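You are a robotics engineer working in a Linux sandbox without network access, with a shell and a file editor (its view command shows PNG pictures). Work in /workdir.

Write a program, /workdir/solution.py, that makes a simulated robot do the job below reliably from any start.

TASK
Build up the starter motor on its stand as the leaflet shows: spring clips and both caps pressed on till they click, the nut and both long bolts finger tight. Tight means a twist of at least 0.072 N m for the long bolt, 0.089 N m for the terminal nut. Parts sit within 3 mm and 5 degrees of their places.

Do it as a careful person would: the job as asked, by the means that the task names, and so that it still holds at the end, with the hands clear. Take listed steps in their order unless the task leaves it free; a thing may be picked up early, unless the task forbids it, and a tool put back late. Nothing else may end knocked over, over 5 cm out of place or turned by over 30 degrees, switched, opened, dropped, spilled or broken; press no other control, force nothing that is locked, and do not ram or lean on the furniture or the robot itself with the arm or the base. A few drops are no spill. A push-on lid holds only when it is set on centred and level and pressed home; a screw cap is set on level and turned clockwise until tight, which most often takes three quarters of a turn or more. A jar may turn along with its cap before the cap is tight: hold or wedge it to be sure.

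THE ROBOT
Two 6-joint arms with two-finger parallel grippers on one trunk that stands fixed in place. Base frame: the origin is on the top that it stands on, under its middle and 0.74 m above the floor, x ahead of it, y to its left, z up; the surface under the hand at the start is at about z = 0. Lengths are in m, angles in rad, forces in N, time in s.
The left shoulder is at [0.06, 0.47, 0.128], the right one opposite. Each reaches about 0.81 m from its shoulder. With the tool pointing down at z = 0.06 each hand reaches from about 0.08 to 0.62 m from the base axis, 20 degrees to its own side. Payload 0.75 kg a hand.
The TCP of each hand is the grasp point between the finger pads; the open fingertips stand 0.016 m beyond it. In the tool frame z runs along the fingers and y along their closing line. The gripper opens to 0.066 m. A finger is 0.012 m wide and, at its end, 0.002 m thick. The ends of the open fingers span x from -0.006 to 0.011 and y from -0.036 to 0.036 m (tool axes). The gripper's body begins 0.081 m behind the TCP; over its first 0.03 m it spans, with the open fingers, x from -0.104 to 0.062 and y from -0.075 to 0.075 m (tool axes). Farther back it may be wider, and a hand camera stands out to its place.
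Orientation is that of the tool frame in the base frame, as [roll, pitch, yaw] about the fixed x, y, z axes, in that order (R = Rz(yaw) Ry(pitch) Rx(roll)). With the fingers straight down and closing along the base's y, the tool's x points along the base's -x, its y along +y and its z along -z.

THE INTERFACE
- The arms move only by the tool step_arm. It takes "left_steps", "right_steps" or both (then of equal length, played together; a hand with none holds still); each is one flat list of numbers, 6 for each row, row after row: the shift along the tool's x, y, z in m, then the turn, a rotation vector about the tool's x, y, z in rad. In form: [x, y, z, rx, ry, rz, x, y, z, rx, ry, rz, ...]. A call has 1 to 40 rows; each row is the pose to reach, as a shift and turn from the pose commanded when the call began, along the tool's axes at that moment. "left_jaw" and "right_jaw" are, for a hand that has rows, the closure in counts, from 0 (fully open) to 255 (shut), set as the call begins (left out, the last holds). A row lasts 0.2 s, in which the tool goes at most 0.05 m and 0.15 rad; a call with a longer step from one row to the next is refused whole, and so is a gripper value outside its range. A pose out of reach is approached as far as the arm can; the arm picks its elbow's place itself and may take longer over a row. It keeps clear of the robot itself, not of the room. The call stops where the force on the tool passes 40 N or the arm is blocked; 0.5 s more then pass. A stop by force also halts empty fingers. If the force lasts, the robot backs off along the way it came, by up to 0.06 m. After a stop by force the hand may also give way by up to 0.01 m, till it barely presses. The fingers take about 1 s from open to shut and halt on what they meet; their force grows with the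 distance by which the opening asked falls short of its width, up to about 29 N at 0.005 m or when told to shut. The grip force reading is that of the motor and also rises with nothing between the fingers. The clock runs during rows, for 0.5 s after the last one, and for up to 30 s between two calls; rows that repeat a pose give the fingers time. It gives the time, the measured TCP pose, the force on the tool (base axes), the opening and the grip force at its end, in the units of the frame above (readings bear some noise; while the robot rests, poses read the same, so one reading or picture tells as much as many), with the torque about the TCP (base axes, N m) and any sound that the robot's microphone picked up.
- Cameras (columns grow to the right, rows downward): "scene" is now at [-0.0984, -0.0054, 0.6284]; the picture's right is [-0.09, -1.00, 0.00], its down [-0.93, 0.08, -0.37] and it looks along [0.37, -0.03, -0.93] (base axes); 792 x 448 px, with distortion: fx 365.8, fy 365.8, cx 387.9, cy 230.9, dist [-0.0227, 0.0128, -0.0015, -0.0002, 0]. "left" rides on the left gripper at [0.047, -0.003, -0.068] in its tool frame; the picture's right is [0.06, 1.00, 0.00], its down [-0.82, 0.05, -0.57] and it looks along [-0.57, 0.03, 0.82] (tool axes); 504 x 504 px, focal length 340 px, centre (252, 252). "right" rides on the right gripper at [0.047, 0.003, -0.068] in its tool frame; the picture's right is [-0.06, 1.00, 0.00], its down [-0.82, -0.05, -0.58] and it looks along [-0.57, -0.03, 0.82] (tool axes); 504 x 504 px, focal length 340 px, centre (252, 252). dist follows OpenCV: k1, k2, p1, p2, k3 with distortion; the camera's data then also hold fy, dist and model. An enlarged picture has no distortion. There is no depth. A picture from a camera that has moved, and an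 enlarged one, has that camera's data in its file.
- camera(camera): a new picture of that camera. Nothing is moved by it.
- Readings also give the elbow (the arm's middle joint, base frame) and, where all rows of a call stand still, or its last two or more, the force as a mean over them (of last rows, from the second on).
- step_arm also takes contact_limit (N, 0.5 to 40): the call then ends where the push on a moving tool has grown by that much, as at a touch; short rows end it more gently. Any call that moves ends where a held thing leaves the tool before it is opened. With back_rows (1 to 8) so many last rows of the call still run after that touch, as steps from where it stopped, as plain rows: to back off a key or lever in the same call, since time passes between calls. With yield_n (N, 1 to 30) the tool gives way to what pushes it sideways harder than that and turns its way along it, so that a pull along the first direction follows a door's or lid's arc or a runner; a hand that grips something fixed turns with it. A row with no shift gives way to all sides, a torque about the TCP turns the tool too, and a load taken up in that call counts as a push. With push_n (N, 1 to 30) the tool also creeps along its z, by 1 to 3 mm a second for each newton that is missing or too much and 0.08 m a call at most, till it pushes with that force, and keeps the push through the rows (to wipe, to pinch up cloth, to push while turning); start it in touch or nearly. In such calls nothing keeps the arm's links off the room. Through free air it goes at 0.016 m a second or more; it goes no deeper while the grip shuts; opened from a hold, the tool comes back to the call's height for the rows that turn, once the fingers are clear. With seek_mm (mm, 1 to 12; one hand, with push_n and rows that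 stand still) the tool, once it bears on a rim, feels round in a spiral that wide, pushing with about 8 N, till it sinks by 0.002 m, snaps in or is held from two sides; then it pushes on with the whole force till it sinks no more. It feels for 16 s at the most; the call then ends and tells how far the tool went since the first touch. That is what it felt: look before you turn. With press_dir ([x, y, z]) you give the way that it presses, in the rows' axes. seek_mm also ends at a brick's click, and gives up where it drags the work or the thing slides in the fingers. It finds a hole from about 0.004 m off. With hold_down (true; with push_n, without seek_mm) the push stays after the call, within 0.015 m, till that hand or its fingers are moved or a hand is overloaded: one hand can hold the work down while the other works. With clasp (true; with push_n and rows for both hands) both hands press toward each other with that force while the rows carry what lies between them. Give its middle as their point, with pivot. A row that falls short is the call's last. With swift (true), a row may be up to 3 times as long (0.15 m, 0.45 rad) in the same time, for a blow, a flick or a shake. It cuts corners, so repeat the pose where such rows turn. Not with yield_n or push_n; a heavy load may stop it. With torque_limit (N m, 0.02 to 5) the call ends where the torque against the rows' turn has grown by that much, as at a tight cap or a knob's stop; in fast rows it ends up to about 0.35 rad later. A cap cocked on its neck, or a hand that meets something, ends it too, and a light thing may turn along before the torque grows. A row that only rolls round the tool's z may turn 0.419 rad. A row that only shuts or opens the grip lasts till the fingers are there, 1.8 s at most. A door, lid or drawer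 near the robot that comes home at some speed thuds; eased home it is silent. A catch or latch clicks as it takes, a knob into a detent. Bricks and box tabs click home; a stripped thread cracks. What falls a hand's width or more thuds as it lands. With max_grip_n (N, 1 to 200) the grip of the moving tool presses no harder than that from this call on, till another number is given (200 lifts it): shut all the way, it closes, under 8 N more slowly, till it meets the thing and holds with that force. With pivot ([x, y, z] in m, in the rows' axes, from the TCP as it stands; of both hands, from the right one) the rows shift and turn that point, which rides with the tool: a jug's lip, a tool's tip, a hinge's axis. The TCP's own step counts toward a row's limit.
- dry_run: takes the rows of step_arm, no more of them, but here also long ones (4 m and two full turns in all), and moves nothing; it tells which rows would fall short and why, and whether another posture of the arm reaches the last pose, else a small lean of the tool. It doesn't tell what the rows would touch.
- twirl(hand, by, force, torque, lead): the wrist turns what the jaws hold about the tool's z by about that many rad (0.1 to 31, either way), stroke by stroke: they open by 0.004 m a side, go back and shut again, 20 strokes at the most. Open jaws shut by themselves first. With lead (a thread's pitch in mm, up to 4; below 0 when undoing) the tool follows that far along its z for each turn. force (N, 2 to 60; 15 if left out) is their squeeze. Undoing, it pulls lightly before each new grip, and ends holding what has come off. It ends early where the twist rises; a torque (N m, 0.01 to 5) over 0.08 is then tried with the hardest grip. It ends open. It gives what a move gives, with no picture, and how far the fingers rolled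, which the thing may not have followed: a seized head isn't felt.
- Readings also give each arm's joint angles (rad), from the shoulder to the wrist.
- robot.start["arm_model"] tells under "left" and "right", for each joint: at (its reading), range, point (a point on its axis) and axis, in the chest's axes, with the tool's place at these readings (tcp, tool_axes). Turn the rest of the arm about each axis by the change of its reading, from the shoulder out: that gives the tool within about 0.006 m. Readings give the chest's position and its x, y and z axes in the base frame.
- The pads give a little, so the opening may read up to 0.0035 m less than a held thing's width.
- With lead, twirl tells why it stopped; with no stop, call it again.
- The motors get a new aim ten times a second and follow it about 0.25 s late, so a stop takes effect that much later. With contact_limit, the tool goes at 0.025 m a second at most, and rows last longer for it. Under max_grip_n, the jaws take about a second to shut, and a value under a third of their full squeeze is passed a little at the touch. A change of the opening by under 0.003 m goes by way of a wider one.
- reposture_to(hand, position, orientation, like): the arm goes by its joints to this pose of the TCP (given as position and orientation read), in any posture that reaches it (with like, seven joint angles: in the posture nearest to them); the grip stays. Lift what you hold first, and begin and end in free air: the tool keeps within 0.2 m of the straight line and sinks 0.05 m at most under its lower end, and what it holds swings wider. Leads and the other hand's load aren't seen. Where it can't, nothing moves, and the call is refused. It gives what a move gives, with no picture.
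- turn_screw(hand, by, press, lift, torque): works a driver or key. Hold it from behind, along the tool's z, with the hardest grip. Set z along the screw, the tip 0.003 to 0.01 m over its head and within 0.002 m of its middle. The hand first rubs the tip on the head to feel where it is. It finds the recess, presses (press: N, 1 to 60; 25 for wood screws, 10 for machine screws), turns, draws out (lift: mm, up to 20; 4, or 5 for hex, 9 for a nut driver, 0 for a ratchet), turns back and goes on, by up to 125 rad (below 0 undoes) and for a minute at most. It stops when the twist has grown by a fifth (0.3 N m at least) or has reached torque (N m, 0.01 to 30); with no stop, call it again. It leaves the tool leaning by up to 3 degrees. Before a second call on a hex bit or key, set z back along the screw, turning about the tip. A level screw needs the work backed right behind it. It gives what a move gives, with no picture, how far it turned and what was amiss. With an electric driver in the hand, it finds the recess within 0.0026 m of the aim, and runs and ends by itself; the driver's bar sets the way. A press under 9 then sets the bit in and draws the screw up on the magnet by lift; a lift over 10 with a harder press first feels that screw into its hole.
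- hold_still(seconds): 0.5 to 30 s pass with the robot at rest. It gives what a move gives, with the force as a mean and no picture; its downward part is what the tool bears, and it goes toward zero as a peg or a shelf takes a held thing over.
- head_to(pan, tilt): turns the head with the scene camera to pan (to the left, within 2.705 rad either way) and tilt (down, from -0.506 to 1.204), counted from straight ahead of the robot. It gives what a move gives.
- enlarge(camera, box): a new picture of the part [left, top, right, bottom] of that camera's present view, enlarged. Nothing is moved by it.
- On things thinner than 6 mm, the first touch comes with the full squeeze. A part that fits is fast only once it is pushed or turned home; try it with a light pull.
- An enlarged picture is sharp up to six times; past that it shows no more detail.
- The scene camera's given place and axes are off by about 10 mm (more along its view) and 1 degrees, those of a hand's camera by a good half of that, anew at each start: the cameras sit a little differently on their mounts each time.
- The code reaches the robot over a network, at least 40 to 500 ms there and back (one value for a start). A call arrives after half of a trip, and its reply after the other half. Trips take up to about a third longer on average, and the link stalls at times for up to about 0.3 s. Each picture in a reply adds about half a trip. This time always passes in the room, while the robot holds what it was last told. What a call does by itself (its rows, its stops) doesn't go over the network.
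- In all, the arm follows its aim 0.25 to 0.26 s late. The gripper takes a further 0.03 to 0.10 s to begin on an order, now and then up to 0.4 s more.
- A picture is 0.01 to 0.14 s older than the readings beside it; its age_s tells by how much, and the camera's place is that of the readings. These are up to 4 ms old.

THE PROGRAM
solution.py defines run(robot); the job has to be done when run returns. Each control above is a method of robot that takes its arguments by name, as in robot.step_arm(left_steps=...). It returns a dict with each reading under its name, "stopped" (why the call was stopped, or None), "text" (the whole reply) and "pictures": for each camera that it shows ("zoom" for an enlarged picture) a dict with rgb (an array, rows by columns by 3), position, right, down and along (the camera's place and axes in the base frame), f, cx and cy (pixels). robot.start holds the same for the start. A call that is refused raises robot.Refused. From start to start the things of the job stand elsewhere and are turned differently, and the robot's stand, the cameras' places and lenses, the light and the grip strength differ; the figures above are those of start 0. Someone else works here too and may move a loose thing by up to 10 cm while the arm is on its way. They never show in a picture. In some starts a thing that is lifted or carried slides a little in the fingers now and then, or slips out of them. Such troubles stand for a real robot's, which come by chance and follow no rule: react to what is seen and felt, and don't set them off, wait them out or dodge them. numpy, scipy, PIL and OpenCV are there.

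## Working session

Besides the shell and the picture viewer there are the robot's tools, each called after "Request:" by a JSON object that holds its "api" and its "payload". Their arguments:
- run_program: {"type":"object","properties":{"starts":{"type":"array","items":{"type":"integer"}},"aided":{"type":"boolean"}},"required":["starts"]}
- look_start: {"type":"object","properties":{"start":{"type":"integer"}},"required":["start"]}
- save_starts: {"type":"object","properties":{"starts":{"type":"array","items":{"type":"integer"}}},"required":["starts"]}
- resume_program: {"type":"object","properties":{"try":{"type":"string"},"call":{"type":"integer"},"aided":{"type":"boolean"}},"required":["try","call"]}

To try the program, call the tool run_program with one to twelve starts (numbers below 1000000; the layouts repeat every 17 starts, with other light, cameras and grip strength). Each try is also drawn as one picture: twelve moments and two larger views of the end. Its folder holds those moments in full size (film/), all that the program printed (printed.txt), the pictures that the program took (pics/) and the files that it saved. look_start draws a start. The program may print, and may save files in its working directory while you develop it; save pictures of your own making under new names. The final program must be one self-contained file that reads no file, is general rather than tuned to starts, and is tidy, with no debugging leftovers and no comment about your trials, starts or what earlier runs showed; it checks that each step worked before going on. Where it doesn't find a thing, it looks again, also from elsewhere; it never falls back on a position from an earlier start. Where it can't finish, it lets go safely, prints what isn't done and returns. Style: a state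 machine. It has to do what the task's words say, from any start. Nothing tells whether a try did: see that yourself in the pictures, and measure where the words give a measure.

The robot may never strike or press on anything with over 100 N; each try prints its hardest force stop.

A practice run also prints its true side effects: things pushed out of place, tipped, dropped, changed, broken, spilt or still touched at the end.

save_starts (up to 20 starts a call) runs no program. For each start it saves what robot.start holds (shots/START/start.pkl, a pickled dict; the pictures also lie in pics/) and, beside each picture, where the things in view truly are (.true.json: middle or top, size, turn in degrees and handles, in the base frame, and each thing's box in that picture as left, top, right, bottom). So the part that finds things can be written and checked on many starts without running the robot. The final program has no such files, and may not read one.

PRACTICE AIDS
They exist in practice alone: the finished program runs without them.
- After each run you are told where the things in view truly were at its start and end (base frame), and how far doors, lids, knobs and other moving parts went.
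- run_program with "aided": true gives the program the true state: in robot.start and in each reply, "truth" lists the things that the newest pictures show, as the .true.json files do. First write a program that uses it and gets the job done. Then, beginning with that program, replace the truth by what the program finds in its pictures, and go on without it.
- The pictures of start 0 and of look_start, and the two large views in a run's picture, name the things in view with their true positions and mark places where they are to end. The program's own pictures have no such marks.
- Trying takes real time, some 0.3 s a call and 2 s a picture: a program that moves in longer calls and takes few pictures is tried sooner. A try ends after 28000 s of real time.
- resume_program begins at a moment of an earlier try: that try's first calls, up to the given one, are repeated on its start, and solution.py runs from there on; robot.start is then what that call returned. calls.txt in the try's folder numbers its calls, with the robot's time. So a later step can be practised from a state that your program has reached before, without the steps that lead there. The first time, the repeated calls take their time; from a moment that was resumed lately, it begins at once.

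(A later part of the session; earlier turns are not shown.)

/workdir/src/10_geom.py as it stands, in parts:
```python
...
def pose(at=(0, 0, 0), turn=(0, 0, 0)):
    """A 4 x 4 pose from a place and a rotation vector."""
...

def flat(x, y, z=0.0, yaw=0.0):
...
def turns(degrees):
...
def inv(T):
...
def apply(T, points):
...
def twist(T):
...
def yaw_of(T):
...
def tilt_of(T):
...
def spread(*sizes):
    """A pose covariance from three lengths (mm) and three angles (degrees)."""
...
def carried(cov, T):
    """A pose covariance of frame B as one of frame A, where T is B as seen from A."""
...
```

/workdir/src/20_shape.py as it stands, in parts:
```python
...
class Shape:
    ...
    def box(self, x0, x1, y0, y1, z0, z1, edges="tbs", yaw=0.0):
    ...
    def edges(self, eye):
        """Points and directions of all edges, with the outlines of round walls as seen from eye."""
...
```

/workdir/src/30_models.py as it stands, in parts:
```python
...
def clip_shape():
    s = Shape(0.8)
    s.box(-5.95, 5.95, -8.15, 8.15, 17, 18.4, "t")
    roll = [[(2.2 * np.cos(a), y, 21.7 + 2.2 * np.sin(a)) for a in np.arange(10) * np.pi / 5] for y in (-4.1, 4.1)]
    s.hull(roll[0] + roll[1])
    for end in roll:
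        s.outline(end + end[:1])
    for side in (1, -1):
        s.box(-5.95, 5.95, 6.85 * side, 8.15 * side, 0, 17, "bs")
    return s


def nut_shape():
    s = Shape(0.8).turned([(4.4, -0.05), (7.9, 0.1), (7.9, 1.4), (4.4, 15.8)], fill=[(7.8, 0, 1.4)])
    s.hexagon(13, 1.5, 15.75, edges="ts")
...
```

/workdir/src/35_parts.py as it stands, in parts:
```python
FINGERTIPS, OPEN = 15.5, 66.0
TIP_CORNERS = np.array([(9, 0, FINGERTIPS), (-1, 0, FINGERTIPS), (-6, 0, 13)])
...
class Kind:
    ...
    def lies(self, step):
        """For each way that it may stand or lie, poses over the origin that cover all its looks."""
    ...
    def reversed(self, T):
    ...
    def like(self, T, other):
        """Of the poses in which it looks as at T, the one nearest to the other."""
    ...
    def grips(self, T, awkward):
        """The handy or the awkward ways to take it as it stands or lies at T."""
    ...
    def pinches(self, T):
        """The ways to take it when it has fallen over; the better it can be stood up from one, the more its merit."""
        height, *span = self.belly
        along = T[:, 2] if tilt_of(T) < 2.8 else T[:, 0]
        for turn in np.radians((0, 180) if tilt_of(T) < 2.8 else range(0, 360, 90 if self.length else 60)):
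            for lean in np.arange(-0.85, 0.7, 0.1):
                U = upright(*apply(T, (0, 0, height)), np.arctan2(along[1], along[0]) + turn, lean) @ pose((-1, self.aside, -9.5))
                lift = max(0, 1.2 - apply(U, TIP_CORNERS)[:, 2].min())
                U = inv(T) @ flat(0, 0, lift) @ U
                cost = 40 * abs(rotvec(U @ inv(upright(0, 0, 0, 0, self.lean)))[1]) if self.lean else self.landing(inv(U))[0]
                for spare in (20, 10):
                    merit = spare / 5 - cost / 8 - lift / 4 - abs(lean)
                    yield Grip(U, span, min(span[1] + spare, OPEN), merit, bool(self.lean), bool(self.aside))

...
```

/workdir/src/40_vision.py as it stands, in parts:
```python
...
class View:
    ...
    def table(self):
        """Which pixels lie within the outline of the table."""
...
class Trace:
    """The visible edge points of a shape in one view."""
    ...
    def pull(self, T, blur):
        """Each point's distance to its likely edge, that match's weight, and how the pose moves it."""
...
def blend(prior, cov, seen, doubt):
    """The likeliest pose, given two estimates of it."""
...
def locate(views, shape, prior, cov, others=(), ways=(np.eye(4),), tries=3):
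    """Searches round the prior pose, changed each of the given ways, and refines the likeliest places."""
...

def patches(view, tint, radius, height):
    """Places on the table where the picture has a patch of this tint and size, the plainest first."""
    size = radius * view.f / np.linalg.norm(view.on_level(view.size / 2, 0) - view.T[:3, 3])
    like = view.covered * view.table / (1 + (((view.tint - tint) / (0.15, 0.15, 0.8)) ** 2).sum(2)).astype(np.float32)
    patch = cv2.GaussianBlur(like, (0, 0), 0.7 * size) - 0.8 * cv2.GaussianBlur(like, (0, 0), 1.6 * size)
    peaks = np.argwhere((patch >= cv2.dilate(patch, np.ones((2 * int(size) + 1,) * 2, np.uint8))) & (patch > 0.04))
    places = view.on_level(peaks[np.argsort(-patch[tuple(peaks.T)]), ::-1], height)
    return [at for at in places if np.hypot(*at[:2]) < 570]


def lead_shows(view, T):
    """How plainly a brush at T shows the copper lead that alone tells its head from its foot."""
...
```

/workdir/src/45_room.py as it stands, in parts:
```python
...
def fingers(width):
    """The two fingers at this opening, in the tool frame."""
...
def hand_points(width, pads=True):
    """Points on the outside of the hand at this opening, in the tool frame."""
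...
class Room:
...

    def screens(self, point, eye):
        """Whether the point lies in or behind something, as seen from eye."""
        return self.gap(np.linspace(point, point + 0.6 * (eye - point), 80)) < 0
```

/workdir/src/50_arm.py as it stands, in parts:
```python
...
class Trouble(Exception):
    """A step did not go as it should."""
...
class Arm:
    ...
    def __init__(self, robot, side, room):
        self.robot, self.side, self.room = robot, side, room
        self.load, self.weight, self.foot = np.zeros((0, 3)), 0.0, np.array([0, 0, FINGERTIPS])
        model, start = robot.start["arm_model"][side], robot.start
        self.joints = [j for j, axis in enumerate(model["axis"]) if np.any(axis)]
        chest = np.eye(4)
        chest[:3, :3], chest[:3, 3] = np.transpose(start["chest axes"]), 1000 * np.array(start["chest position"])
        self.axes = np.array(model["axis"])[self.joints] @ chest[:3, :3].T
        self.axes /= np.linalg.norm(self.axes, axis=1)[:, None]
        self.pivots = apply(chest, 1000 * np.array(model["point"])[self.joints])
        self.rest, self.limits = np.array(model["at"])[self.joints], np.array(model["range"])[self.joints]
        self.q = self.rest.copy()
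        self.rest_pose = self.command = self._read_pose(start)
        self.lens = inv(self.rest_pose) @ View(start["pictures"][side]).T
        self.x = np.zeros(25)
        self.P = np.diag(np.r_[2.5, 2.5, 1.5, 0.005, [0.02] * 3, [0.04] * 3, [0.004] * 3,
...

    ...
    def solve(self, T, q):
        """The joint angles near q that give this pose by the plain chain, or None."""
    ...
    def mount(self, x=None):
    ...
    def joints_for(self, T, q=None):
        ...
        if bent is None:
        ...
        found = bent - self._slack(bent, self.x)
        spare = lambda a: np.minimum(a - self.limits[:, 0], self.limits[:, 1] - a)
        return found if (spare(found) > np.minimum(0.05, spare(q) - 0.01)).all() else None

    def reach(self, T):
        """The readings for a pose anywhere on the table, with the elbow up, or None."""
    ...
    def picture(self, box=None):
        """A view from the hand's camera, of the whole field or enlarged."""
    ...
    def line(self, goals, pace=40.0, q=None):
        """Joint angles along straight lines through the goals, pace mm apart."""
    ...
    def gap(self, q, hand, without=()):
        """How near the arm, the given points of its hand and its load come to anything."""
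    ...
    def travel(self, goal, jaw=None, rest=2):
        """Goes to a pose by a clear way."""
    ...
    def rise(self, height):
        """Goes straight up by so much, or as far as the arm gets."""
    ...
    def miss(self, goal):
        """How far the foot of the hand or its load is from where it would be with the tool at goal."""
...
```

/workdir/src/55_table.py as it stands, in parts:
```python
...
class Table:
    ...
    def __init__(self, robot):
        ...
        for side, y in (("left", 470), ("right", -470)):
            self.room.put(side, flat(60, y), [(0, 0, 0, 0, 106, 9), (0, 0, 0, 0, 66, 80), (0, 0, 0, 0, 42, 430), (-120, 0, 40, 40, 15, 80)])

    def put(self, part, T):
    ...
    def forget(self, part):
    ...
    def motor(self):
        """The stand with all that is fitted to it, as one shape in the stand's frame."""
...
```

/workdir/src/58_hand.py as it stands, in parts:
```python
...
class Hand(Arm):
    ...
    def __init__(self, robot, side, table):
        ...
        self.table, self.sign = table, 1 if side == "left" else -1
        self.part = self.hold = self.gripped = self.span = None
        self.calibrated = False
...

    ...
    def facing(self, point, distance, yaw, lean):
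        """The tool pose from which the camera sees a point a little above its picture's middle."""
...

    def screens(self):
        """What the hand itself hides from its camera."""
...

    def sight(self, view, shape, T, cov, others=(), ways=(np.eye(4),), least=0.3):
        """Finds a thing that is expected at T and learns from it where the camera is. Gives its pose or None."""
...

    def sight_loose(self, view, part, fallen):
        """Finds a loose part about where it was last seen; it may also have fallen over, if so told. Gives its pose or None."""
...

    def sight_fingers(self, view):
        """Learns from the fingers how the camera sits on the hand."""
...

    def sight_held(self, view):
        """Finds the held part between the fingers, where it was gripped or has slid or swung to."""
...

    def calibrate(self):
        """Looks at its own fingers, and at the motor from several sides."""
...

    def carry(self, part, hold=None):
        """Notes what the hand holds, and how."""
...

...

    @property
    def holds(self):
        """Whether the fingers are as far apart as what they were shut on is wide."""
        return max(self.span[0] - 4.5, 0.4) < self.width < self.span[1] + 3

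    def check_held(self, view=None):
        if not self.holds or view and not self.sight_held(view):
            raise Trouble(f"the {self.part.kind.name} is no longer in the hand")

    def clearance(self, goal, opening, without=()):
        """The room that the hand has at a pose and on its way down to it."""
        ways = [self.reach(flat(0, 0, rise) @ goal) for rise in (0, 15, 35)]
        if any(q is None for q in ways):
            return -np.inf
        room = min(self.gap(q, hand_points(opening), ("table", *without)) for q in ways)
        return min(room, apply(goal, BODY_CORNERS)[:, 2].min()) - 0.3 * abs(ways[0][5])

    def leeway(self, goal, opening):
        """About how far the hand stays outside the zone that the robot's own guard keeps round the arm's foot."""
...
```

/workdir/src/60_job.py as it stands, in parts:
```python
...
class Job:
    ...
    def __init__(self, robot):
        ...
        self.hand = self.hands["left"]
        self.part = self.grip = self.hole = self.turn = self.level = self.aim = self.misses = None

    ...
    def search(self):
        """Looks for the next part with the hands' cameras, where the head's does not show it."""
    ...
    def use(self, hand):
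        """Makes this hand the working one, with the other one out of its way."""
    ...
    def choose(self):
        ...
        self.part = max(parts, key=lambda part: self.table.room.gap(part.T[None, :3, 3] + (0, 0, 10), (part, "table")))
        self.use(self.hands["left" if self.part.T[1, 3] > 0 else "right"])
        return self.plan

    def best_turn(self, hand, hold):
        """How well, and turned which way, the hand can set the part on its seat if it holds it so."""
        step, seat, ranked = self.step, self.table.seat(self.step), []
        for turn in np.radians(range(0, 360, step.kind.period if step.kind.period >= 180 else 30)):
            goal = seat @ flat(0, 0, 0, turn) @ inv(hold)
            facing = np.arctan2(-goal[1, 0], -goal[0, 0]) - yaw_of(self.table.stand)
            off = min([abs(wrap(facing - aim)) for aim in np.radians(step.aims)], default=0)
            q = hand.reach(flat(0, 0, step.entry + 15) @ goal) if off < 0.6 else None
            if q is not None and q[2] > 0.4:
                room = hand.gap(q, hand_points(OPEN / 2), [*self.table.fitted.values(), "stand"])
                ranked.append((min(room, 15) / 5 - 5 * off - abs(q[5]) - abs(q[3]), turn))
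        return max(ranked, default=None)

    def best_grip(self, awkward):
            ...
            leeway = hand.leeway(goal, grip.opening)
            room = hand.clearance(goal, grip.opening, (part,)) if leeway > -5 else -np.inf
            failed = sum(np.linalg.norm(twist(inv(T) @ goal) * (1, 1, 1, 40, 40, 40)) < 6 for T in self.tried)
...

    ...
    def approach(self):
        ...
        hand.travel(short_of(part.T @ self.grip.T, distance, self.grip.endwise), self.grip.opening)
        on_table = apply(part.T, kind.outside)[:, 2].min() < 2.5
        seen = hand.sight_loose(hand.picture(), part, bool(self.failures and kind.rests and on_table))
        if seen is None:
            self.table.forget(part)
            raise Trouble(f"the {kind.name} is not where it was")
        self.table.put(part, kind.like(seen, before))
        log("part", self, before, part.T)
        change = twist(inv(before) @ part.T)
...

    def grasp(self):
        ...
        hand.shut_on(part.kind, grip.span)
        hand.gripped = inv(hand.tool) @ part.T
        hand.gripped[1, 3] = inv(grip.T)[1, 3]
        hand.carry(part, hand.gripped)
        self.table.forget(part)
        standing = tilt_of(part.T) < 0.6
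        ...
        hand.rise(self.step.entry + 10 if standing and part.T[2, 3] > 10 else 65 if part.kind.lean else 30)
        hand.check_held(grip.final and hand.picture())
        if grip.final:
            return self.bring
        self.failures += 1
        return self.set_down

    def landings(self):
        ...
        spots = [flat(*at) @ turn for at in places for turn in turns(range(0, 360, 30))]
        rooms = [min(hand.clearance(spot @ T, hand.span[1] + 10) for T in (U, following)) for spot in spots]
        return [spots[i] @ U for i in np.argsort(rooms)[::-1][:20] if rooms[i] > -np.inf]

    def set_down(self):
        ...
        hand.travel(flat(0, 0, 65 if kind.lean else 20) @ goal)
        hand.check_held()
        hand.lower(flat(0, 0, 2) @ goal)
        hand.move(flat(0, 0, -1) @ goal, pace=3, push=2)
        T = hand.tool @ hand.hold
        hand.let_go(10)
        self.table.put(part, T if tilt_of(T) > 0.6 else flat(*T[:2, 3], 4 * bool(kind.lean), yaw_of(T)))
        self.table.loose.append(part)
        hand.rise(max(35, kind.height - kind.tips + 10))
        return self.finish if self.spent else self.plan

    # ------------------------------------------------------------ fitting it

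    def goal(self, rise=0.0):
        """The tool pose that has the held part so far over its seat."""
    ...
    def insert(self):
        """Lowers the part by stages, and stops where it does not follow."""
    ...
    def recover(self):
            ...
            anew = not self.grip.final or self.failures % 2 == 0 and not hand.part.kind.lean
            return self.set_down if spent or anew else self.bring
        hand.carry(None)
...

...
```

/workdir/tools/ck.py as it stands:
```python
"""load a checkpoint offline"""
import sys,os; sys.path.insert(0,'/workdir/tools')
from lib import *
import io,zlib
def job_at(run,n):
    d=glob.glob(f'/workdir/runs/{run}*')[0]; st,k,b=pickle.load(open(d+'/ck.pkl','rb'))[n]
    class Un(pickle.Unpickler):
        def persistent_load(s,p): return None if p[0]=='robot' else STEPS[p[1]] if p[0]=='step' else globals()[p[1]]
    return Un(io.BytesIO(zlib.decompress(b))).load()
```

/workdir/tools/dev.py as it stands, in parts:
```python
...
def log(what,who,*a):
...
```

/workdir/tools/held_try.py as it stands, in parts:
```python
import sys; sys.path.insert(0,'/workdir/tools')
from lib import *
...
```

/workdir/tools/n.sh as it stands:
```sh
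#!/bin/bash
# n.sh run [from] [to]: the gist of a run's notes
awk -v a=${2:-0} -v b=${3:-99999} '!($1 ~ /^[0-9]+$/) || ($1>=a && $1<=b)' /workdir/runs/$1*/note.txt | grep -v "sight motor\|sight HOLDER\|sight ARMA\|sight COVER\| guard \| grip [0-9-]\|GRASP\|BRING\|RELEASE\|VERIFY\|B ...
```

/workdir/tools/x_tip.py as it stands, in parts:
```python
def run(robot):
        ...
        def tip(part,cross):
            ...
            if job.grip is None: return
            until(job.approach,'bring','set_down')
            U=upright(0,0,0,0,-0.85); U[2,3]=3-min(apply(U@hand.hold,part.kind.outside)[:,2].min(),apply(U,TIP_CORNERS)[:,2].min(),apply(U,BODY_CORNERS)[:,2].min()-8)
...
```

```bash
cd /workdir && cp -r src /tmp/src_028 && cat > /tmp/e.py <<'E'
import sys; sys.path.insert(0,'/workdir/tools'); from sub import sub
# wrist singularity and margins
sub('50','''        self.q = self.rest.copy()
''','''        self.limits[4, 0] = 0.2                                          # with its wrist straight the arm cannot be steered
        self.q = self.rest.copy()
''')
sub('50','''        spare = lambda a: np.minimum(a - self.limits[:, 0], self.limits[:, 1] - a)
        return found if (spare(found) > np.minimum(0.05, spare(q) - 0.01)).all() else None
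''','''        return found if (self.spare(found) > np.minimum(0.05, self.spare(q) - 0.01)).all() else None

    def spare(self, q):
        """How far each joint is from its limits."""
        return np.minimum(q - self.limits[:, 0], self.limits[:, 1] - q)
''')
sub('58','''    def clearance(self, goal, opening, without=()):
        """The room that the hand has at a pose and on its way down to it."""
        ways = [self.reach(flat(0, 0, rise) @ goal) for rise in (0, 15, 35)]
        if any(q is None for q in ways):
            return -np.inf
        room = min(self.gap(q, hand_points(opening), ("table", *without)) for q in ways)
''','''    def clearance(self, goal, opening, width, without=()):
        """The room that the hand has on its way down to a pose, and there as it shuts from this opening to that width."""
        ways = [self.reach(flat(0, 0, rise) @ goal) for rise in (0, 15, 35)]
        if any(q is None or self.spare(q).min() < 0.12 for q in ways):
            return -np.inf
        shutting = np.vstack([hand_points(opening), *(hand_points(w)[:24] for w in np.arange(round(width), opening, 8))])
        room = min(self.gap(q, shutting if q is ways[0] else hand_points(opening), ("table", *without)) for q in ways)
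''')
sub('60','hand.clearance(goal, grip.opening, (part,))','hand.clearance(goal, grip.opening, grip.span[0], (part,))')
sub('60','hand.clearance(spot @ T, hand.span[1] + 10)','hand.clearance(spot @ T, hand.span[1] + 10, hand.span[0])')
sub('55','''[(0, 0, 0, 0, 106, 9), (0, 0, 0, 0, 66, 80), (0, 0, 0, 0, 42, 430), (-120, 0, 40, 40, 15, 80)])
''','''[(0, 0, 0, 0, 66, 80), (0, 0, 0, 0, 42, 430), (-120, 0, 40, 40, 15, 80)])
            for turn in range(4):
                self.room.put((side, "plate", turn), flat(60, y, 0, turn * np.pi / 4), [(0, 0, 102, 42, 0, 10)])
''')
sub('35','lift = max(0, 1.2 - apply(U, TIP_CORNERS)[:, 2].min())','lift = max(0, 2.0 - apply(U, TIP_CORNERS)[:, 2].min())')
# the clip's tips
sub('30','''        s.box(-5.95, 5.95, 6.85 * side, 8.15 * side, 0, 17, "bs")
    return s
''','''        s.box(-5.95, 5.95, 6.85 * side, 8.15 * side, 0, 17, "bs")
    s.spacing = 0.12                                # the ends of its legs are small, yet tell most about its lean
    for x, side in product((-5.95, 5.95), (1, -1)):
        s.line((x, 7 * side, 0), (x, 8 * side, 0))
    return s
''')
# evidence
sub('40','''
    @property
    def evidence(self):
        """How much speaks for it, where another pose would show more or fewer edges."""
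        return (self.score - 0.35) * self.count
''','')
sub('40','''def patches(view''','''def evidence(view, shape, T, others):
    """How much speaks for a pose, where another one would show more or fewer edges; edges that coincide count once."""
    trace = Trace(view, shape, T, others)
    if len(trace.index) < 6:
        return -np.inf
    trace.search(3)
    apart = trace.pixels[:, None] - trace.pixels
    alike = np.exp(-0.35 * (apart * trace.normals[:, None]).sum(2) ** 2 - 0.08 * (apart ** 2).sum(2))
    return ((trace.pull(T, 0.8)[3] - 0.35) / (alike * (np.abs(trace.normals @ trace.normals.T) > 0.8)).sum(1)).sum()


def patches(view''')
s=open('/workdir/src/58_hand.py').read()
a=s.index('    def sight_loose('); b=s.index('    def sight_fingers(')
s=s[:a]+'''    def sight_lie(self, view, part):
        """The likeliest way that a part stands or lies, about where it was last seen."""
        kind, others, ground = part.kind, self.screens() + self.table.screens(part), part.kind.ground(part.T)
        guesses = [(2 + kind.height / 5, ways) for ways in list(kind.lies(10))[bool(kind.lean):]] + [(2.5, [inv(ground) @ part.T])]
        fits = [locate([view], kind.shape, ground, spread(off, off, 1, 1, 1, 8), others, ways, 5) for off, ways in guesses]
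        log("lies", self, view, kind, fits)
        T = max((fit.T for fit in fits), key=lambda U: evidence(view, kind.shape, U, others))
        if kind is brush:
            T = max(T, kind.reversed(T), key=lambda U: lead_shows(view, U))
        return T if tilt_of(T) > 0.6 else flat(*T[:2, 3], 0, yaw_of(T))

    def sight_loose(self, view, part, T):
        """Finds a loose part that stands or lies about at T, and notes where."""
        kind, ways = part.kind, part.kind.turns(10)
        if tilt_of(T) > 0.6:
            doubt, ways = carried(spread(2, 2, 0.7, 3, 3, 4), inv(T) @ kind.ground(T)), turns((0,))
        else:
            doubt = spread(3, 3, 0.7, 1.5, 1.5, 8) if T[2, 3] > 2 else spread(3, 3, 0.25, 0.1, 0.1, 8)
        seen = self.sight(view, kind.shape, T, doubt, self.table.screens(part), ways, least=0.42)
        if seen is None:
            self.table.forget(part)
            raise Trouble(f"the {kind.name} is not where it was")
        self.table.put(part, kind.like(seen, T))

'''+s[b:]
a=s.index('    def sight_held('); b=s.index('    def calibrate(')
s=s[:a]+'''    def pinch(self):
        """The place between the fingertips, on the held part."""
        return inv(self.hold) @ pose((self.part.kind.across, 0, FINGERTIPS - 2))

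    def sight_held(self, view, plain):
        """Finds the held part between the fingers, where it was or has slid or swung to. A plain ground tells more."""
        view.T, kind, pinch = self.mount(), self.part.kind, self.pinch()
        swing = min(5, 100 / kind.height)
        slid = carried(spread(1.5, 0.6, 2.5, swing / 2, swing, 2), pinch)
        doubt = carried(spread(1, 0.7, 1, 0.7, 1, 0.8), pinch) if plain else self.hold_doubt + slid / 400
        swings = [(0, angle, 0) for angle in (-0.3, -0.15, 0.15, 0.3)] + [(angle, 0, 0) for angle in (-0.2, -0.1, 0.1, 0.2) if kind.aside]
        others = [(fingers(self.width), np.eye(4), 0.6), (self.table.motor(), inv(self.tool) @ self.table.stand, 0)]
        fits = [locate([view], kind.shape, self.hold, cov, others) for cov in (doubt + slid / 25, slid)]
        fits.append(locate([view], kind.shape, self.hold, slid, others, [pinch @ pose(turn=turn) @ inv(pinch) for turn in swings]))
        fit = fits[np.argmax([fit.score - n / np.sqrt(fits[0].count + 1) for n, fit in enumerate(fits)])]
        log("held", self, view, kind.shape, fit, others[:1])
        if fit.score < 0.3:
            return False
        shift, noise = twist(inv(self.hold) @ fit.seen), fit.doubt * (1 if plain else 3)
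        odd, before = shift @ np.linalg.solve(doubt + noise, shift), self.hold
        if odd > 15:
            doubt = doubt + slid
        self.carry(self.part, blend(self.hold, doubt, fit.seen, noise))
        self.hold_doubt = doubt - doubt @ np.linalg.solve(doubt + noise, doubt)
        log("hold", self, odd, inv(before) @ self.hold)
        return True

'''+s[b:]
open('/workdir/src/58_hand.py','w').write(s)
sub('58','self.part = self.hold = self.gripped = self.span = None','self.part = self.hold = self.hold_doubt = self.span = None')
sub('58','''    def check_held(self, view=None):
        if not self.holds or view and not self.sight_held(view):''','''    def check_held(self, view=None, plain=False):
        if not self.holds or view and not self.sight_held(view, plain):''')
sub('58','''    def screens(self):''','''    def viewpoints(self, point, distance, yaws, lean, without=()):
        """Those poses, facing a point these ways, that the hand can get to and that show the point."""
        for yaw in yaws:
            goal = self.facing(point, distance, yaw, lean)
            q = self.reach(goal)
            if (q is not None and self.gap(q, hand_points(OPEN)) > 10 and self.leeway(goal, OPEN) > 8
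                    and not self.room.screens(point, (goal @ self.lens)[:3, 3], without)):
                yield goal

    def screens(self):''')
sub('45','''    def screens(self, point, eye):
        """Whether the point lies in or behind something, as seen from eye."""
        return self.gap(np.linspace(point, point + 0.6 * (eye - point), 80)) < 0''','''    def screens(self, point, eye, without=()):
        """Whether the point lies in or behind anything but the things named, as seen from eye."""
        return self.gap(np.linspace(point, point + 0.6 * (eye - point), 80), without) < 0''')
# job
sub('60','''        self.use(self.hands["left" if self.part.T[1, 3] > 0 else "right"])
        return self.plan
''','''        self.use(self.hands["left" if self.part.T[1, 3] > 0 else "right"])
        return self.examine

    def examine(self):
        """After trouble a part on the table may have fallen over; a look from aslant tells how it stands or lies."""
        hand, part, kind = self.hand, self.part, self.part.kind
        if self.failures and kind.rests and apply(part.T, kind.outside)[:, 2].min() < 2.5:
            middle = apply(part.T, (0, 0, kind.height / 2))
            yaws = np.array([0, 1, -1, 2, -2, 3, -3, 4]) * np.pi / 4 + np.sin(2 * self.failures) - hand.sign * 1.2
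            for goal in islice(hand.viewpoints(middle, 125 + kind.height, yaws, -0.25, (part,)), 1):
                hand.travel(goal, OPEN)
                view = hand.picture()
                hand.sight_loose(view, part, hand.sight_lie(view, part))
                log("part", self, part.T, part.T)
        return self.plan
''')
sub('60','''        on_table = apply(part.T, kind.outside)[:, 2].min() < 2.5
        seen = hand.sight_loose(hand.picture(), part, bool(self.failures and kind.rests and on_table))
        if seen is None:
            self.table.forget(part)
            raise Trouble(f"the {kind.name} is not where it was")
        self.table.put(part, kind.like(seen, before))
''','''        hand.sight_loose(hand.picture(), part, before)
''')
sub('60','''        hand.gripped = inv(hand.tool) @ part.T
        hand.gripped[1, 3] = inv(grip.T)[1, 3]
        hand.carry(part, hand.gripped)
''','''        hold = inv(hand.tool) @ part.T
        hold[1, 3] = inv(grip.T)[1, 3]
        hand.carry(part, hold)
''')
sub('60','''        hand.check_held(grip.final and hand.picture())
        if grip.final:
            return self.bring
        self.failures += 1
        return self.set_down
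''','''        hand.check_held()
        self.lifted = hand.tool
        self.failures += not grip.final
        return self.size_up if grip.final else self.set_down

    def size_up(self):
        """Looks how the part sits in the fingers, over the place that it was lifted from."""
        hand = self.hand
        if np.linalg.norm(hand.miss(self.lifted)) > 5:
            hand.travel(self.lifted)
        hand.check_held(hand.picture(), plain=True)
        return self.bring
''')
sub('60','''        hand.rise(max(35, kind.height - kind.tips + 10))
        return self.finish if self.spent else self.plan

    # ---''','''        hand.rise(max(35, kind.height - kind.tips + 10))
        return self.finish if self.spent else self.examine

    # ---''')
sub('60','return self.set_down if spent or anew else self.bring','return self.set_down if spent or anew else self.size_up')
sub('60','self.part = self.grip = self.hole = self.turn','self.part = self.grip = self.hole = self.lifted = self.turn')
E
python /tmp/e.py; head -25 src/10_geom.py; grep -n "gripped\|clearance(" src/* tools/*.py | grep -v held_
```

```text
import re
from contextlib import suppress
from dataclasses import dataclass
from functools import cached_property, lru_cache
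from itertools import product

import cv2
import numpy as np
from scipy.spatial import ConvexHull
from scipy.spatial.transform import Rotation
from scipy.stats import siegelslopes


# ---------------------------------------------------------------- poses (lengths in mm)

def pose(at=(0, 0, 0), turn=(0, 0, 0)):
    """A 4 x 4 pose from a place and a rotation vector."""
    T = np.eye(4)
    T[:3, :3] = cv2.Rodrigues(np.array(turn, float))[0]
    T[:3, 3] = at
    return T


def flat(x, y, z=0.0, yaw=0.0):
    return pose((x, y, z), (0, 0, yaw))
src/35_parts.py:31:    length: float = 0.0         # of a square part, which can be gripped across as well
src/35_parts.py:32:    aside: float = 0.0          # how far from its axis it is gripped
src/58_hand.py:162:    def clearance(self, goal, opening, width, without=()):
src/60_job.py:132:            room = hand.clearance(goal, grip.opening, grip.span[0], (part,)) if leeway > -5 else -np.inf
src/60_job.py:209:        rooms = [min(hand.clearance(spot @ T, hand.span[1] + 10, hand.span[0]) for T in (U, following)) for spot in spots]
tools/x_tip.py:17:                job.grip=max(gs,key=lambda g:hand.clearance(part.T@g.T,g.opening,(part,)))
tools/x_tip.py:22:            goal=next(g for g in sorted(spots,key=lambda g:-hand.clearance(g,30)) if hand.allowed(g))
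```

```bash
cd /workdir && cat > /tmp/e.py <<'E'
import sys; sys.path.insert(0,'/workdir/tools'); from sub import sub
sub('10','from itertools import product','from itertools import islice, product')
sub('58','''np.vstack([hand_points(opening), *(hand_points(w)[:24] for w in np.arange(round(width), opening, 8))])''','''np.vstack([hand_points(round(w)) for w in np.linspace(width, opening, 3)])''')
s=open('/workdir/tools/x_tip.py').read()
s=s.replace("g.opening,(part,))","g.opening,g.span[0],(part,))").replace("hand.clearance(g,30)","hand.clearance(g,30,20)").replace("'bring','set_down'","'size_up','set_down'")
open('/workdir/tools/x_tip.py','w').write(s)
E
python /tmp/e.py; cat tools/fakes.sh; cat tools/fake.py | head -80; python tools/mk.py; time tools/fakes.sh 1 13
```

```text
#!/bin/bash
cd /workdir; printf "%s\n" "$@" | xargs -P2 -I{} sh -c 'python tools/fake.py {} > /tmp/f{}.txt 2>&1'
for n in "$@"; do echo "$n: $(tail -n 2 /tmp/f$n.txt | paste -sd' ')"; grep -h "CHOOSE\|grips\|trouble" /tmp/fake$n/note.txt | cut -c1-100 | paste -sd' ' | sed 's/[0-9]* \[/\n[/g' | grep -v "grips 1[23]\.[0-9] [a-z]* [0-9.]* [0-9.]* True $" | grep grips\\\|trouble; done
"""kinematic stand-in for dry-running the job offline (reach errors, typos): fake.py START"""
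import sys,pickle,json,numpy as np,os,time
sys.path.insert(0,'/workdir'); sys.path.insert(0,'/workdir/tools'); N=int(sys.argv[1]); os.makedirs(f'/tmp/fake{N}',exist_ok=True); os.chdir(f'/tmp/fake{N}')
from data import load,pic
import solution as S
from scipy.spatial.transform import Rotation
real=S.locate
def locate(views,shape,prior,cov,others=(),ways=(np.eye(4),),tries=3):
    if views[0].rgb.any(): return real(views,shape,prior,cov,others,ways,tries)
    t=S.Trace(views[0],shape,prior,others); return S.Fit(prior,prior,0.8 if len(t.index)>5 else 0,len(t.index),prior,S.spread(.2,.2,.2,.2,.2,.2))
S.locate=locate; S.lead_shows=lambda view,U: U[2,2]
S.HOOK=lambda job: globals().update(JOB=job)
class F:
    Refused=RuntimeError
    def __init__(s):
        s.start=pickle.load(open(f'/workdir/shots/{N}/start.pkl','rb')); s.pics=[pic(e) for e in load(f'/workdir/runs/011_start{N}') if 'file' in e]; s.k=0
        s.A={h:S.Arm(s,h,None) for h in('left','right')}; s.r=dict(s.start); s.cmd={h:a.command for h,a in s.A.items()}; s.r['time_s']=0
    def step_arm(s,**k):
        for h,a in s.A.items():
            if h+'_steps' in k:
                st=np.reshape(k[h+'_steps'],(-1,6)); d=np.diff(np.vstack([np.zeros(6),st]),axis=0)
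                assert len(st)<=40 and np.linalg.norm(d[:,:3],axis=1).max()<=.05 and np.linalg.norm(d[:,3:],axis=1).max()<=(.15 if st[:,:5].any() else .419),'row too long'
                for r in st:
                    T=s.cmd[h]@S.pose(r[:3]*1e3,r[3:]); q=a.solve(T,a.q); a.q=a.q if q is None else q
                s.cmd[h]=T; H=JOB.hands[h]; a.q=a.q-H.lag(a.q,H.heading); s.r['text']='heard: snap'; s.r['stopped']='torque' if 'torque_limit' in k and np.random.rand()<.4 else None; s.r[h+'_wrist_torque']=[0,0,.22]; T=a.chain(a.q)[0]; s.r['time_s']+=0.8+0.2*len(st)
                s.r[h+'_position']=T[:3,3]/1e3; s.r[h+'_orientation']=Rotation.from_matrix(T[:3,:3]).as_euler('xyz'); s.r[h+'_joint angles']=np.insert(a.q,2,0)
                if h+'_jaw' in k: s.r[h+'_width']=max(0.066*(1-k[h+'_jaw']/255),(JOB.grip.span[0] if JOB.grip and JOB.part and not JOB.step.torque else JOB.part.kind.width if JOB.part else 0)/1e3)
        return dict(s.r,pictures={})
    def camera(s,camera,name=None):
        if camera=='scene': p=s.pics[s.k%3]; s.k+=1
        else:
            p=dict(s.start['pictures'][camera]); a=s.A[camera]; T=a.chain(a.q)[0]@a.lens; p.update(position=T[:3,3]/1e3,right=T[:3,0],down=T[:3,1],along=T[:3,2]); p['rgb']=p['rgb']*0
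        s.r['time_s']+=0.5
        return dict(stopped=None,text='',pictures={name or camera:p})
    def enlarge(s,camera,box): return s.camera(camera,'zoom')
    def dry_run(s,**k): return dict(stopped=None,text='every row is in reach')
    def reposture_to(s,hand,position,orientation,like): s.cmd[hand]=S.pose(np.array(position)*1e3,Rotation.from_euler('xyz',orientation).as_rotvec()); return dict(s.r,stopped=None,pictures={})
    def __getattr__(s,n): return lambda **k: dict(s.r,pictures={})
t=time.time(); S.run(F()); print(len(S.LOG),'calls',round(time.time()-t),'s')
1: The motor is built up. 599 calls 82 s
[651s] CHOOSE thrust collar 418   grips 9.4 left 22.9 39 True 
13: The motor is built up. 573 calls 67 s
[375s] CHOOSE brush 239   grips 8.6 right 0.0 18 True 
[581s] CHOOSE thrust collar 373   grips 9.4 left 22.9 39 True 
real	1m22.776s
user	2m28.484s
sys	0m0.949s
```

```bash
cd /workdir && grep "CHOOSE\|grips\|  part \|landing" /tmp/fake1/note.txt | sed -n 18,50p | cut -c1-140
```

```text
157   part [ 0.  0. -0.  0.  0.  0.] [-163.8 -217.3   -0. ] -7 
198 [302s] CHOOSE brush
201   grips 13.5 right 0.0 28 True
203   part [-0.  0. -0.  0.  0.  0.] [ -22.1 -307.    -0. ] 134 
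218 [335s] CHOOSE brush
219   grips 13.5 right 0.0 28 True
221   part [ 0. -0.  0.  0.  0.  0.] [-100.1 -154.6    0. ] 88 
236 [365s] CHOOSE brush
237   grips 5.2 right 11.5 32 False
239   part [ 0. -0.  0.  0.  0.  0.] [  10.8 -238.5    0. ] 105 
245   landing [ 137.3 -281.5   27.5] 11.5 0.0
255   part [0. 0. 0. 0. 0. 0.] [ -47.2 -286.3    0. ] 0 
258   grips 13.4 right 0.0 28 True
260   part [ 0.  0. -0.  0.  0.  0.] [ -47.2 -286.3   -0. ] 0 
275 [429s] CHOOSE brush
278   grips -15.8 right 22.9 66.0 False
280   part [-0.  0. -0.  0.  0.  0.] [ -70.2 -375.8   -0. ] 73 
286   landing [ 145.3 -250.8   25.2] 22.9 0.0
296   part [0. 0. 0. 0. 0. 0.] [ -45.9 -264.8    0. ] 0 
297   grips 13.5 right 0.0 28 True
299   part [-0.  0. -0.  0.  0.  0.] [ -45.9 -264.8   -0. ] 0 
314 [490s] CHOOSE spring clip
315   grips 13.2 right 0.0 36 True
317   part [-0.  0. -0.  0.  0.  0.] [ -28.  -202.8   -0. ] 127 
333 [518s] CHOOSE spring clip
334   grips 13.4 right 0.0 36 True
337   part [-0. -0. -0.  0.  0.  0.] [  -7.5 -157.9   -0. ] 132 
353 [551s] CHOOSE spring clip
356   grips 13.5 right 0.0 36 True
358   part [ 0.  0. -0.  0.  0. -0.] [ -62. -343.   -0.] 72 
374 [582s] CHOOSE spring clip
379   grips -1.3 right 22.9 39 False
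381   part [-0. -0. -0.  0.  0.  0.] [ -10.8 -405.    -0. ] 51 
```

```bash
cd /workdir && cat > /tmp/p.py <<'E'
import sys; sys.path.insert(0,'/workdir/tools')
from ck import *
job=job_at('028_start35',587); hand,part=job.hand,job.part; room=job.table.room
hand.limits[4,0]=0.2
for side,y in (('left',470),('right',-470)):
    room.put(side, flat(60, y), [(0, 0, 0, 0, 66, 80), (0, 0, 0, 0, 42, 430), (-120, 0, 40, 40, 15, 80)])
    for turn in range(4): room.put((side, "plate", turn), flat(60, y, 0, turn * np.pi / 4), [(0, 0, 102, 42, 0, 10)])
print(part.T[:3,3]); R=[]
for g in part.kind.grips(part.T,True):
    goal=part.T@g.T; lee=hand.leeway(goal,g.opening)
    if lee>-5:
        r=hand.clearance(goal,g.opening,g.span[0],(part,)); m=g.merit+min(r,8+r/10)+2*min(0,lee-4)-6*(not g.final)
        R.append((m,r,lee,np.degrees(np.pi-tilt_of(goal)),np.degrees(yaw_of(g.T)),g.opening,apply(inv(g.T),(0,0,10.5))[0],apply(goal,TIP_CORNERS)[0]))
for r in sorted(R,key=lambda r:-r[0])[:14]: print(np.round(r[:7],1),r[7].round(1))
E
python /tmp/p.py
```

```text
[ 115.6181 -369.4636    0.    ]
[-17.5   3.4   0.6  22.9 -15.   66.    4.1] [ 113.6 -372.5   14.4]
[-17.8   4.   -0.9  11.5 -15.   66.    4.8] [ 113.5 -372.7   12.5]
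[-20.4   4.   -2.7  22.9   0.   66.    4.1] [ 114.4 -373.    14.4]
[-20.9   3.9  -3.9  22.9 -15.   66.   -0.2] [ 111.  -376.4   14.4]
[-21.5   3.8  -3.1  34.4 -15.   66.   -0.7] [ 111.5 -375.7   16.9]
[-22.1   0.1   0.9  34.4 -15.   66.    2.7] [ 113.8 -372.2   16.9]
[-24.2   1.6  -2.4  34.4   0.   66.    2.7] [ 114.6 -372.6   16.9]
[-24.7   2.   -4.9  11.5   0.   66.    4.8] [ 114.4 -373.2   12.5]
[ -28.2    1.5   -3.8   22.9 -165.    66.    -2.9] [ 116.4 -356.6   10.5]
[ -inf  -inf  -4.3  11.5 165.   66.    0.4] [ 120.5 -362.1   10.5]
[ -inf  -inf  -3.5  11.5 180.   66.   -4.4] [ 120.  -356.5   10.5]
[ -inf  -inf   0.4  11.5 165.   66.   -4.4] [ 123.2 -358.    10.5]
[ -inf  -inf  -0.1  22.9 180.   28.    1.4] [ 118.3 -361.6   10.5]
[ -inf  -inf   0.2  22.9 180.   18.    1.4] [ 118.3 -361.6   10.5]
```

```bash
cd /workdir
python tools/mk.py
```

```text
(no output)
```

Request:
{"api": "run_program", "payload": {"starts": [52,63,64,67]}}

```text
start 52: the program ran to its end; ended at 1374 s after 775 calls; force stops 0; side effects: none; picture: runs/029_start52/film.png
truly, at the start (base frame, m): drive pinion middle [0.257, 0.17, 0.022], turned -73.0 degrees; round centre plate middle [0.367, 0.274, 0.01], turned -84.0 degrees; field housing middle [0.158, 0.142, 0.032], turned -91.0 degrees; small armature middle [0.26, -0.253, 0.093], turned -90.0 degrees; strapped brush holder middle [0.165, 0.311, 0.008], turned -84.0 degrees; thrust collar middle [-0.004, 0.076, 0.004], turned -67.0 degrees; eared end cover middle [0.044, 0.286, 0.023], turned -96.0 degrees; copper brush middle [0.197, -0.233, 0.008], turned -78.0 degrees; copper brush middle [0.085, -0.149, 0.008], turned -93.0 degrees; copper brush middle [0.164, -0.302, 0.008], turned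 -46.0 degrees; copper brush middle [0.116, -0.37, 0.008], turned -108.0 degrees; spring clip middle [0.178, -0.153, 0.012], turned -48.0 degrees; spring clip middle [0.158, -0.198, 0.012], turned -55.0 degrees; spring clip middle [0.124, -0.337, 0.012], turned -106.0 degrees; spring clip middle [0.176, -0.4, 0.012], turned -127.0 degrees; long bolt middle [0.26, -0.31, 0.063], turned -90.0 degrees
truly, at the end (base frame, m): field housing middle [0.185, 0.006, 0.114], turned -67.0 degrees; small armature middle [0.185, 0.005, 0.101], turned -87.0 degrees; strapped brush holder middle [0.184, -0.012, 0.149], turned -90.0 degrees; thrust collar middle [0.185, 0.006, 0.173], turned -178.0 degrees; eared end cover middle [0.185, 0.005, 0.172], turned -90.0 degrees; copper brush middle [0.17, -0.008, 0.157], turned -135.0 degrees; copper brush middle [0.17, 0.02, 0.157], turned 135.0 degrees; copper brush middle [0.198, 0.02, 0.157], turned 45.0 degrees; copper brush middle [0.199, -0.008, 0.157], turned -44.0 degrees; spring clip middle [0.2, 0.021, 0.161], turned -135.0 degrees; spring clip middle [0.169, 0.021, 0.161], turned 135.0 degrees; spring clip middle [0.169, -0.009, 0.161], turned -136.0 degrees; spring clip middle [0.2, -0.009, 0.161], turned -45.0 degrees; long bolt middle [0.142, 0.005, 0.132], turned -91.0 degrees; long bolt middle [0.228, 0.005, 0.132], turned 178.0 degrees; terminal nut middle [0.185, -0.057, 0.155], turned -129.0 degrees
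Trouble: the field housing is not where it was.
Trouble: the right arm stopped short: out of reach.
The motor is built up.

start 63: the program ran to its end; ended at 1176 s after 740 calls; force stops 0; side effects: none; picture: runs/029_start63/film.png
truly, at the start (base frame, m): drive pinion middle [0.264, 0.173, 0.022], turned -78.0 degrees; round centre plate middle [0.27, 0.277, 0.01], turned -84.0 degrees; field housing middle [0.184, 0.185, 0.032], turned -83.0 degrees; small armature middle [0.26, -0.253, 0.093], turned -90.0 degrees; strapped brush holder middle [0.168, 0.325, 0.008], turned -90.0 degrees; thrust collar middle [0.012, 0.105, 0.004], turned -73.0 degrees; eared end cover middle [0.048, 0.289, 0.023], turned -90.0 degrees; copper brush middle [0.125, -0.186, 0.008], turned -114.0 degrees; copper brush middle [0.07, -0.154, 0.008], turned -93.0 degrees; copper brush middle [0.252, -0.187, 0.008], turned -77.0 degrees; copper brush middle [0.144, -0.337, 0.008], turned -85.0 degrees; spring clip middle [0.15, -0.245, 0.012], turned -52.0 degrees; spring clip middle [0.136, -0.142, 0.012], turned -113.0 degrees; spring clip middle [0.2, -0.28, 0.012], turned -95.0 degrees; spring clip middle [0.058, -0.355, 0.012], turned -97.0 degrees; long bolt middle [0.26, -0.31, 0.063], turned -90.0 degrees
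truly, at the end (base frame, m): field housing middle [0.185, 0.006, 0.114], turned -86.0 degrees; small armature middle [0.185, 0.005, 0.101], turned -61.0 degrees; strapped brush holder middle [0.185, -0.012, 0.149], turned -90.0 degrees; thrust collar middle [0.185, 0.005, 0.173], turned 69.0 degrees; eared end cover middle [0.185, 0.005, 0.172], turned -90.0 degrees; copper brush middle [0.17, -0.008, 0.157], turned 44.0 degrees; copper brush middle [0.199, 0.021, 0.157], turned 45.0 degrees; copper brush middle [0.199, -0.009, 0.157], turned 135.0 degrees; copper brush middle [0.17, 0.02, 0.157], turned -45.0 degrees; spring clip middle [0.2, 0.021, 0.161], turned 45.0 degrees; spring clip middle [0.169, 0.021, 0.161], turned -45.0 degrees; spring clip middle [0.169, -0.009, 0.161], turned -136.0 degrees; spring clip middle [0.2, -0.009, 0.161], turned -45.0 degrees; long bolt middle [0.142, 0.005, 0.132], turned -84.0 degrees; long bolt middle [0.228, 0.005, 0.132], turned -174.0 degrees; terminal nut middle [0.185, -0.057, 0.155], turned -55.0 degrees
Trouble: the brush holder is not where it was.
Trouble: the right arm stopped short: out of reach.
The motor is built up.

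start 64: the program ran to its end; ended at 1117 s after 680 calls; force stops 0; side effects: none; picture: runs/029_start64/film.png
truly, at the start (base frame, m): drive pinion middle [0.352, 0.148, 0.022], turned -62.0 degrees; round centre plate middle [0.363, 0.237, 0.01], turned -94.0 degrees; field housing middle [0.144, 0.149, 0.032], turned -90.0 degrees; small armature middle [0.26, -0.253, 0.093], turned -90.0 degrees; strapped brush holder middle [0.168, 0.314, 0.008], turned -87.0 degrees; thrust collar middle [0.051, 0.059, 0.004], turned -121.0 degrees; eared end cover middle [0.048, 0.241, 0.023], turned -95.0 degrees; copper brush middle [0.264, -0.159, 0.008], turned -73.0 degrees; copper brush middle [0.173, -0.262, 0.008], turned -80.0 degrees; copper brush middle [0.146, -0.259, 0.008], turned -93.0 degrees; copper brush middle [0.127, -0.3, 0.008], turned -114.0 degrees; spring clip middle [0.156, -0.208, 0.012], turned -83.0 degrees; spring clip middle [0.095, -0.2, 0.012], turned -110.0 degrees; spring clip middle [-0.016, -0.26, 0.012], turned -93.0 degrees; spring clip middle [0.157, -0.379, 0.012], turned -118.0 degrees; long bolt middle [0.26, -0.31, 0.063], turned -90.0 degrees
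truly, at the end (base frame, m): drive pinion middle [0.185, 0.005, 0.056], turned -92.0 degrees; round centre plate middle [0.185, 0.005, 0.088], turned -157.0 degrees; field housing middle [0.185, 0.004, 0.114], turned -94.0 degrees; small armature middle [0.185, 0.005, 0.101], turned -67.0 degrees; strapped brush holder middle [0.186, -0.014, 0.149], turned -90.0 degrees; thrust collar middle [0.185, 0.005, 0.173], turned 176.0 degrees; eared end cover middle [0.185, 0.005, 0.172], turned -90.0 degrees; copper brush middle [0.2, 0.018, 0.157], turned -135.0 degrees; copper brush middle [0.201, -0.009, 0.157], turned -45.0 degrees; copper brush middle [0.172, -0.01, 0.157], turned -135.0 degrees; copper brush middle [0.171, 0.019, 0.157], turned 135.0 degrees; spring clip middle [0.17, -0.011, 0.161], turned 45.0 degrees; spring clip middle [0.201, 0.02, 0.161], turned 46.0 degrees; spring clip middle [0.17, 0.02, 0.161], turned 136.0 degrees; spring clip middle [0.201, -0.011, 0.161], turned -44.0 degrees; long bolt middle [0.228, 0.005, 0.132], turned 99.0 degrees
The motor is built up.

start 67: the program ran to its end; ended at 512 s after 238 calls; force stops 0; side effects: none; picture: runs/029_start67/film.png
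truly, at the start (base frame, m): drive pinion middle [0.306, 0.091, 0.022], turned -109.0 degrees; round centre plate middle [0.3, 0.305, 0.01], turned -95.0 degrees; field housing middle [0.135, 0.164, 0.032], turned -104.0 degrees; small armature middle [0.26, -0.253, 0.093], turned -90.0 degrees; strapped brush holder middle [0.165, 0.302, 0.008], turned -90.0 degrees; thrust collar middle [0.033, 0.105, 0.004], turned -77.0 degrees; eared end cover middle [0.045, 0.311, 0.023], turned -111.0 degrees; copper brush middle [0.155, -0.135, 0.008], turned -93.0 degrees; copper brush middle [0.136, -0.179, 0.008], turned -124.0 degrees; copper brush middle [0.201, -0.314, 0.008], turned -61.0 degrees; copper brush middle [0.039, -0.289, 0.008], turned -102.0 degrees; spring clip middle [0.017, -0.126, 0.012], turned -101.0 degrees; spring clip middle [0.004, -0.2, 0.012], turned -67.0 degrees; spring clip middle [0.206, -0.159, 0.012], turned -125.0 degrees; spring clip middle [0.128, -0.367, 0.012], turned -98.0 degrees; long bolt middle [0.26, -0.31, 0.063], turned -90.0 degrees
truly, at the end (base frame, m): drive pinion middle [0.223, 0.237, 0.022], turned -76.0 degrees; round centre plate middle [0.3, 0.305, 0.01], turned -95.0 degrees; field housing middle [0.135, 0.164, 0.032], turned -104.0 degrees; small armature middle [0.26, -0.253, 0.093], turned -90.0 degrees; strapped brush holder middle [0.165, 0.302, 0.008], turned -90.0 degrees; thrust collar middle [0.033, 0.105, 0.004], turned -77.0 degrees; eared end cover middle [0.045, 0.311, 0.023], turned -111.0 degrees; copper brush middle [0.155, -0.135, 0.008], turned -93.0 degrees; copper brush middle [0.136, -0.179, 0.008], turned -124.0 degrees; copper brush middle [0.201, -0.314, 0.008], turned -61.0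 degrees; copper brush middle [0.039, -0.289, 0.008], turned -102.0 degrees; spring clip middle [0.017, -0.126, 0.012], turned -101.0 degrees; spring clip middle [0.004, -0.2, 0.012], turned -67.0 degrees; spring clip middle [0.206, -0.159, 0.012], turned -125.0 degrees; spring clip middle [0.128, -0.367, 0.012], turned -98.0 degrees; long bolt middle [0.26, -0.31, 0.063], turned -90.0 degrees
Trouble: the fingers missed the drive pinion.
Trouble: the fingers missed the drive pinion.
Trouble: the fingers missed the drive pinion.
Trouble: the fingers missed the drive pinion.
Trouble: the fingers missed the drive pinion.
Trouble: the fingers missed the drive pinion.
Trouble: the fingers missed the drive pinion.
Trouble: the fingers missed the drive pinion.
Trouble: the fingers missed the drive pinion.
Trouble: the fingers missed the drive pinion.
Trouble: the fingers missed the drive pinion.
Trouble: the fingers missed the drive pinion.
Not done: drive pinion, centre plate, field housing, armature, brush holder, terminal nut, brush, brush, brush, brush, spring clip, spring clip, spring clip, spring clip, thrust collar, end cover, long bolt, long bolt, red cap, grey cap
```

```bash
cd /workdir; tools/n.sh 029_start67 0 75 | cut -c1-220; ls runs/029_start67 runs/029_start67/film | head -40
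```

```text
 | [0s] PREPARE
5 [7s] SURVEY
8 survey [] | [7s] CHOOSE drive pinion
10 fingers fingers 0.74 111 [-1. 4.2 -1.8 1.1 0.2 3.1]
12 fingers fingers 0.75 110 [-0.2 -2.7 -1.6 -0.2 0.2 -1.2]
19 [40s] EXAMINE | [40s] PLAN
20 grips 13.5 left 0.0 40 True
22 sight PINION 0.59 323 [1.2 0.6 0.1 -0. 0. 0. ] | part [1.2 0.6 0. -0. 0. 0. ] [122.2 86.9 0. ] 3
25 lowered [0.3 0.4 1.3]
26 grasped 36.7 | trouble the fingers missed the drive pinion | [50s] RECOVER
30 [54s] SURVEY
34 survey ['drive pinion'] | [57s] CHOOSE drive pinion | [57s] EXAMINE
36 lies 0/-128:0.21x299 66/170:0.25x328 65/-129:0.68x290 89/11:0.31x148 92/-18:0.35x127 127/26:0.41x120 127/-21:0.41x111 179/-131:0.25x118 65/-129:0.6 | sight PINION 0.68 290 [0.3 0.2 -0.1 0.1 -0.2 -0.3] | part [0. 0. 0.
37 grips 7.1 left 20.1 60 False
39 sight PINION 0.61 306 [-2.7 -2.8 -2. 0.6 0.2 1.4] | part [-2.1 -2.5 -2.2 0.6 0.1 0. ] [133.2 98.2 10.4] -130
42 lowered [-0.5 -1. 0.6]
43 grasped 38.1
44 [89s] SET_DOWN
45 landing [220. 247.6 28. ] 44.7 0.1
49 lowered [0.1 0. 0.1]
53 [108s] EXAMINE
56 lies 0/-139:0.78x300 66/69:0.21x327 68/-111:0.28x176 89/48:0.18x291 92/-100:0.43x130 126/-166:0.46x129 127/-107:0.53x111 180/-83:0.74x118 0/-136:0. | sight PINION 0.78 298 [-0.1 -0. -0.2 0.1 0. 1.4] | part [0. 0. 0. 0
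57 grips 13.5 left 0.0 40 True
59 sight PINION 0.66 322 [-1.2 1.4 -0.2 0. -0.1 -1.5] | part [-1.2 1.3 -0. 0. -0. -0. ] [35.8 236.7 -0. ] -89
62 lowered [-0.3 -0.4 -0.5]
63 grasped 38.4 | trouble the fingers missed the drive pinion | [128s] RECOVER
67 [132s] SURVEY
71 survey [] | [134s] CHOOSE drive pinion | [134s] EXAMINE
73 lies 0/-92:0.77x300 67/79:0.16x312 68/-82:0.31x177 91/177:0.29x228 88/-90:0.37x139 126/-4:0.25x156 127/-75:0.52x112 180/151:0.78x124 0/-91:0.76x300 | sight PINION 0.76 298 [-0. -0. -0.2 0. 0. -1.1] | part [0. 0. 0. 0.
74 grips 13.5 left 0.0 40 True
runs/029_start67:
calls.txt
ck.pkl
film
film.png
fits.pkl
log.pkl
note.txt
pics
printed.txt
servo.pkl
solution.py

runs/029_start67/film:
00_0s.png
01_28s.png
02_50s.png
03_93s.png
04_123s.png
05_161s.png
06_199s.png
07_242s.png
08_287s.png
09_363s.png
10_441s.png
11_512s.png
```

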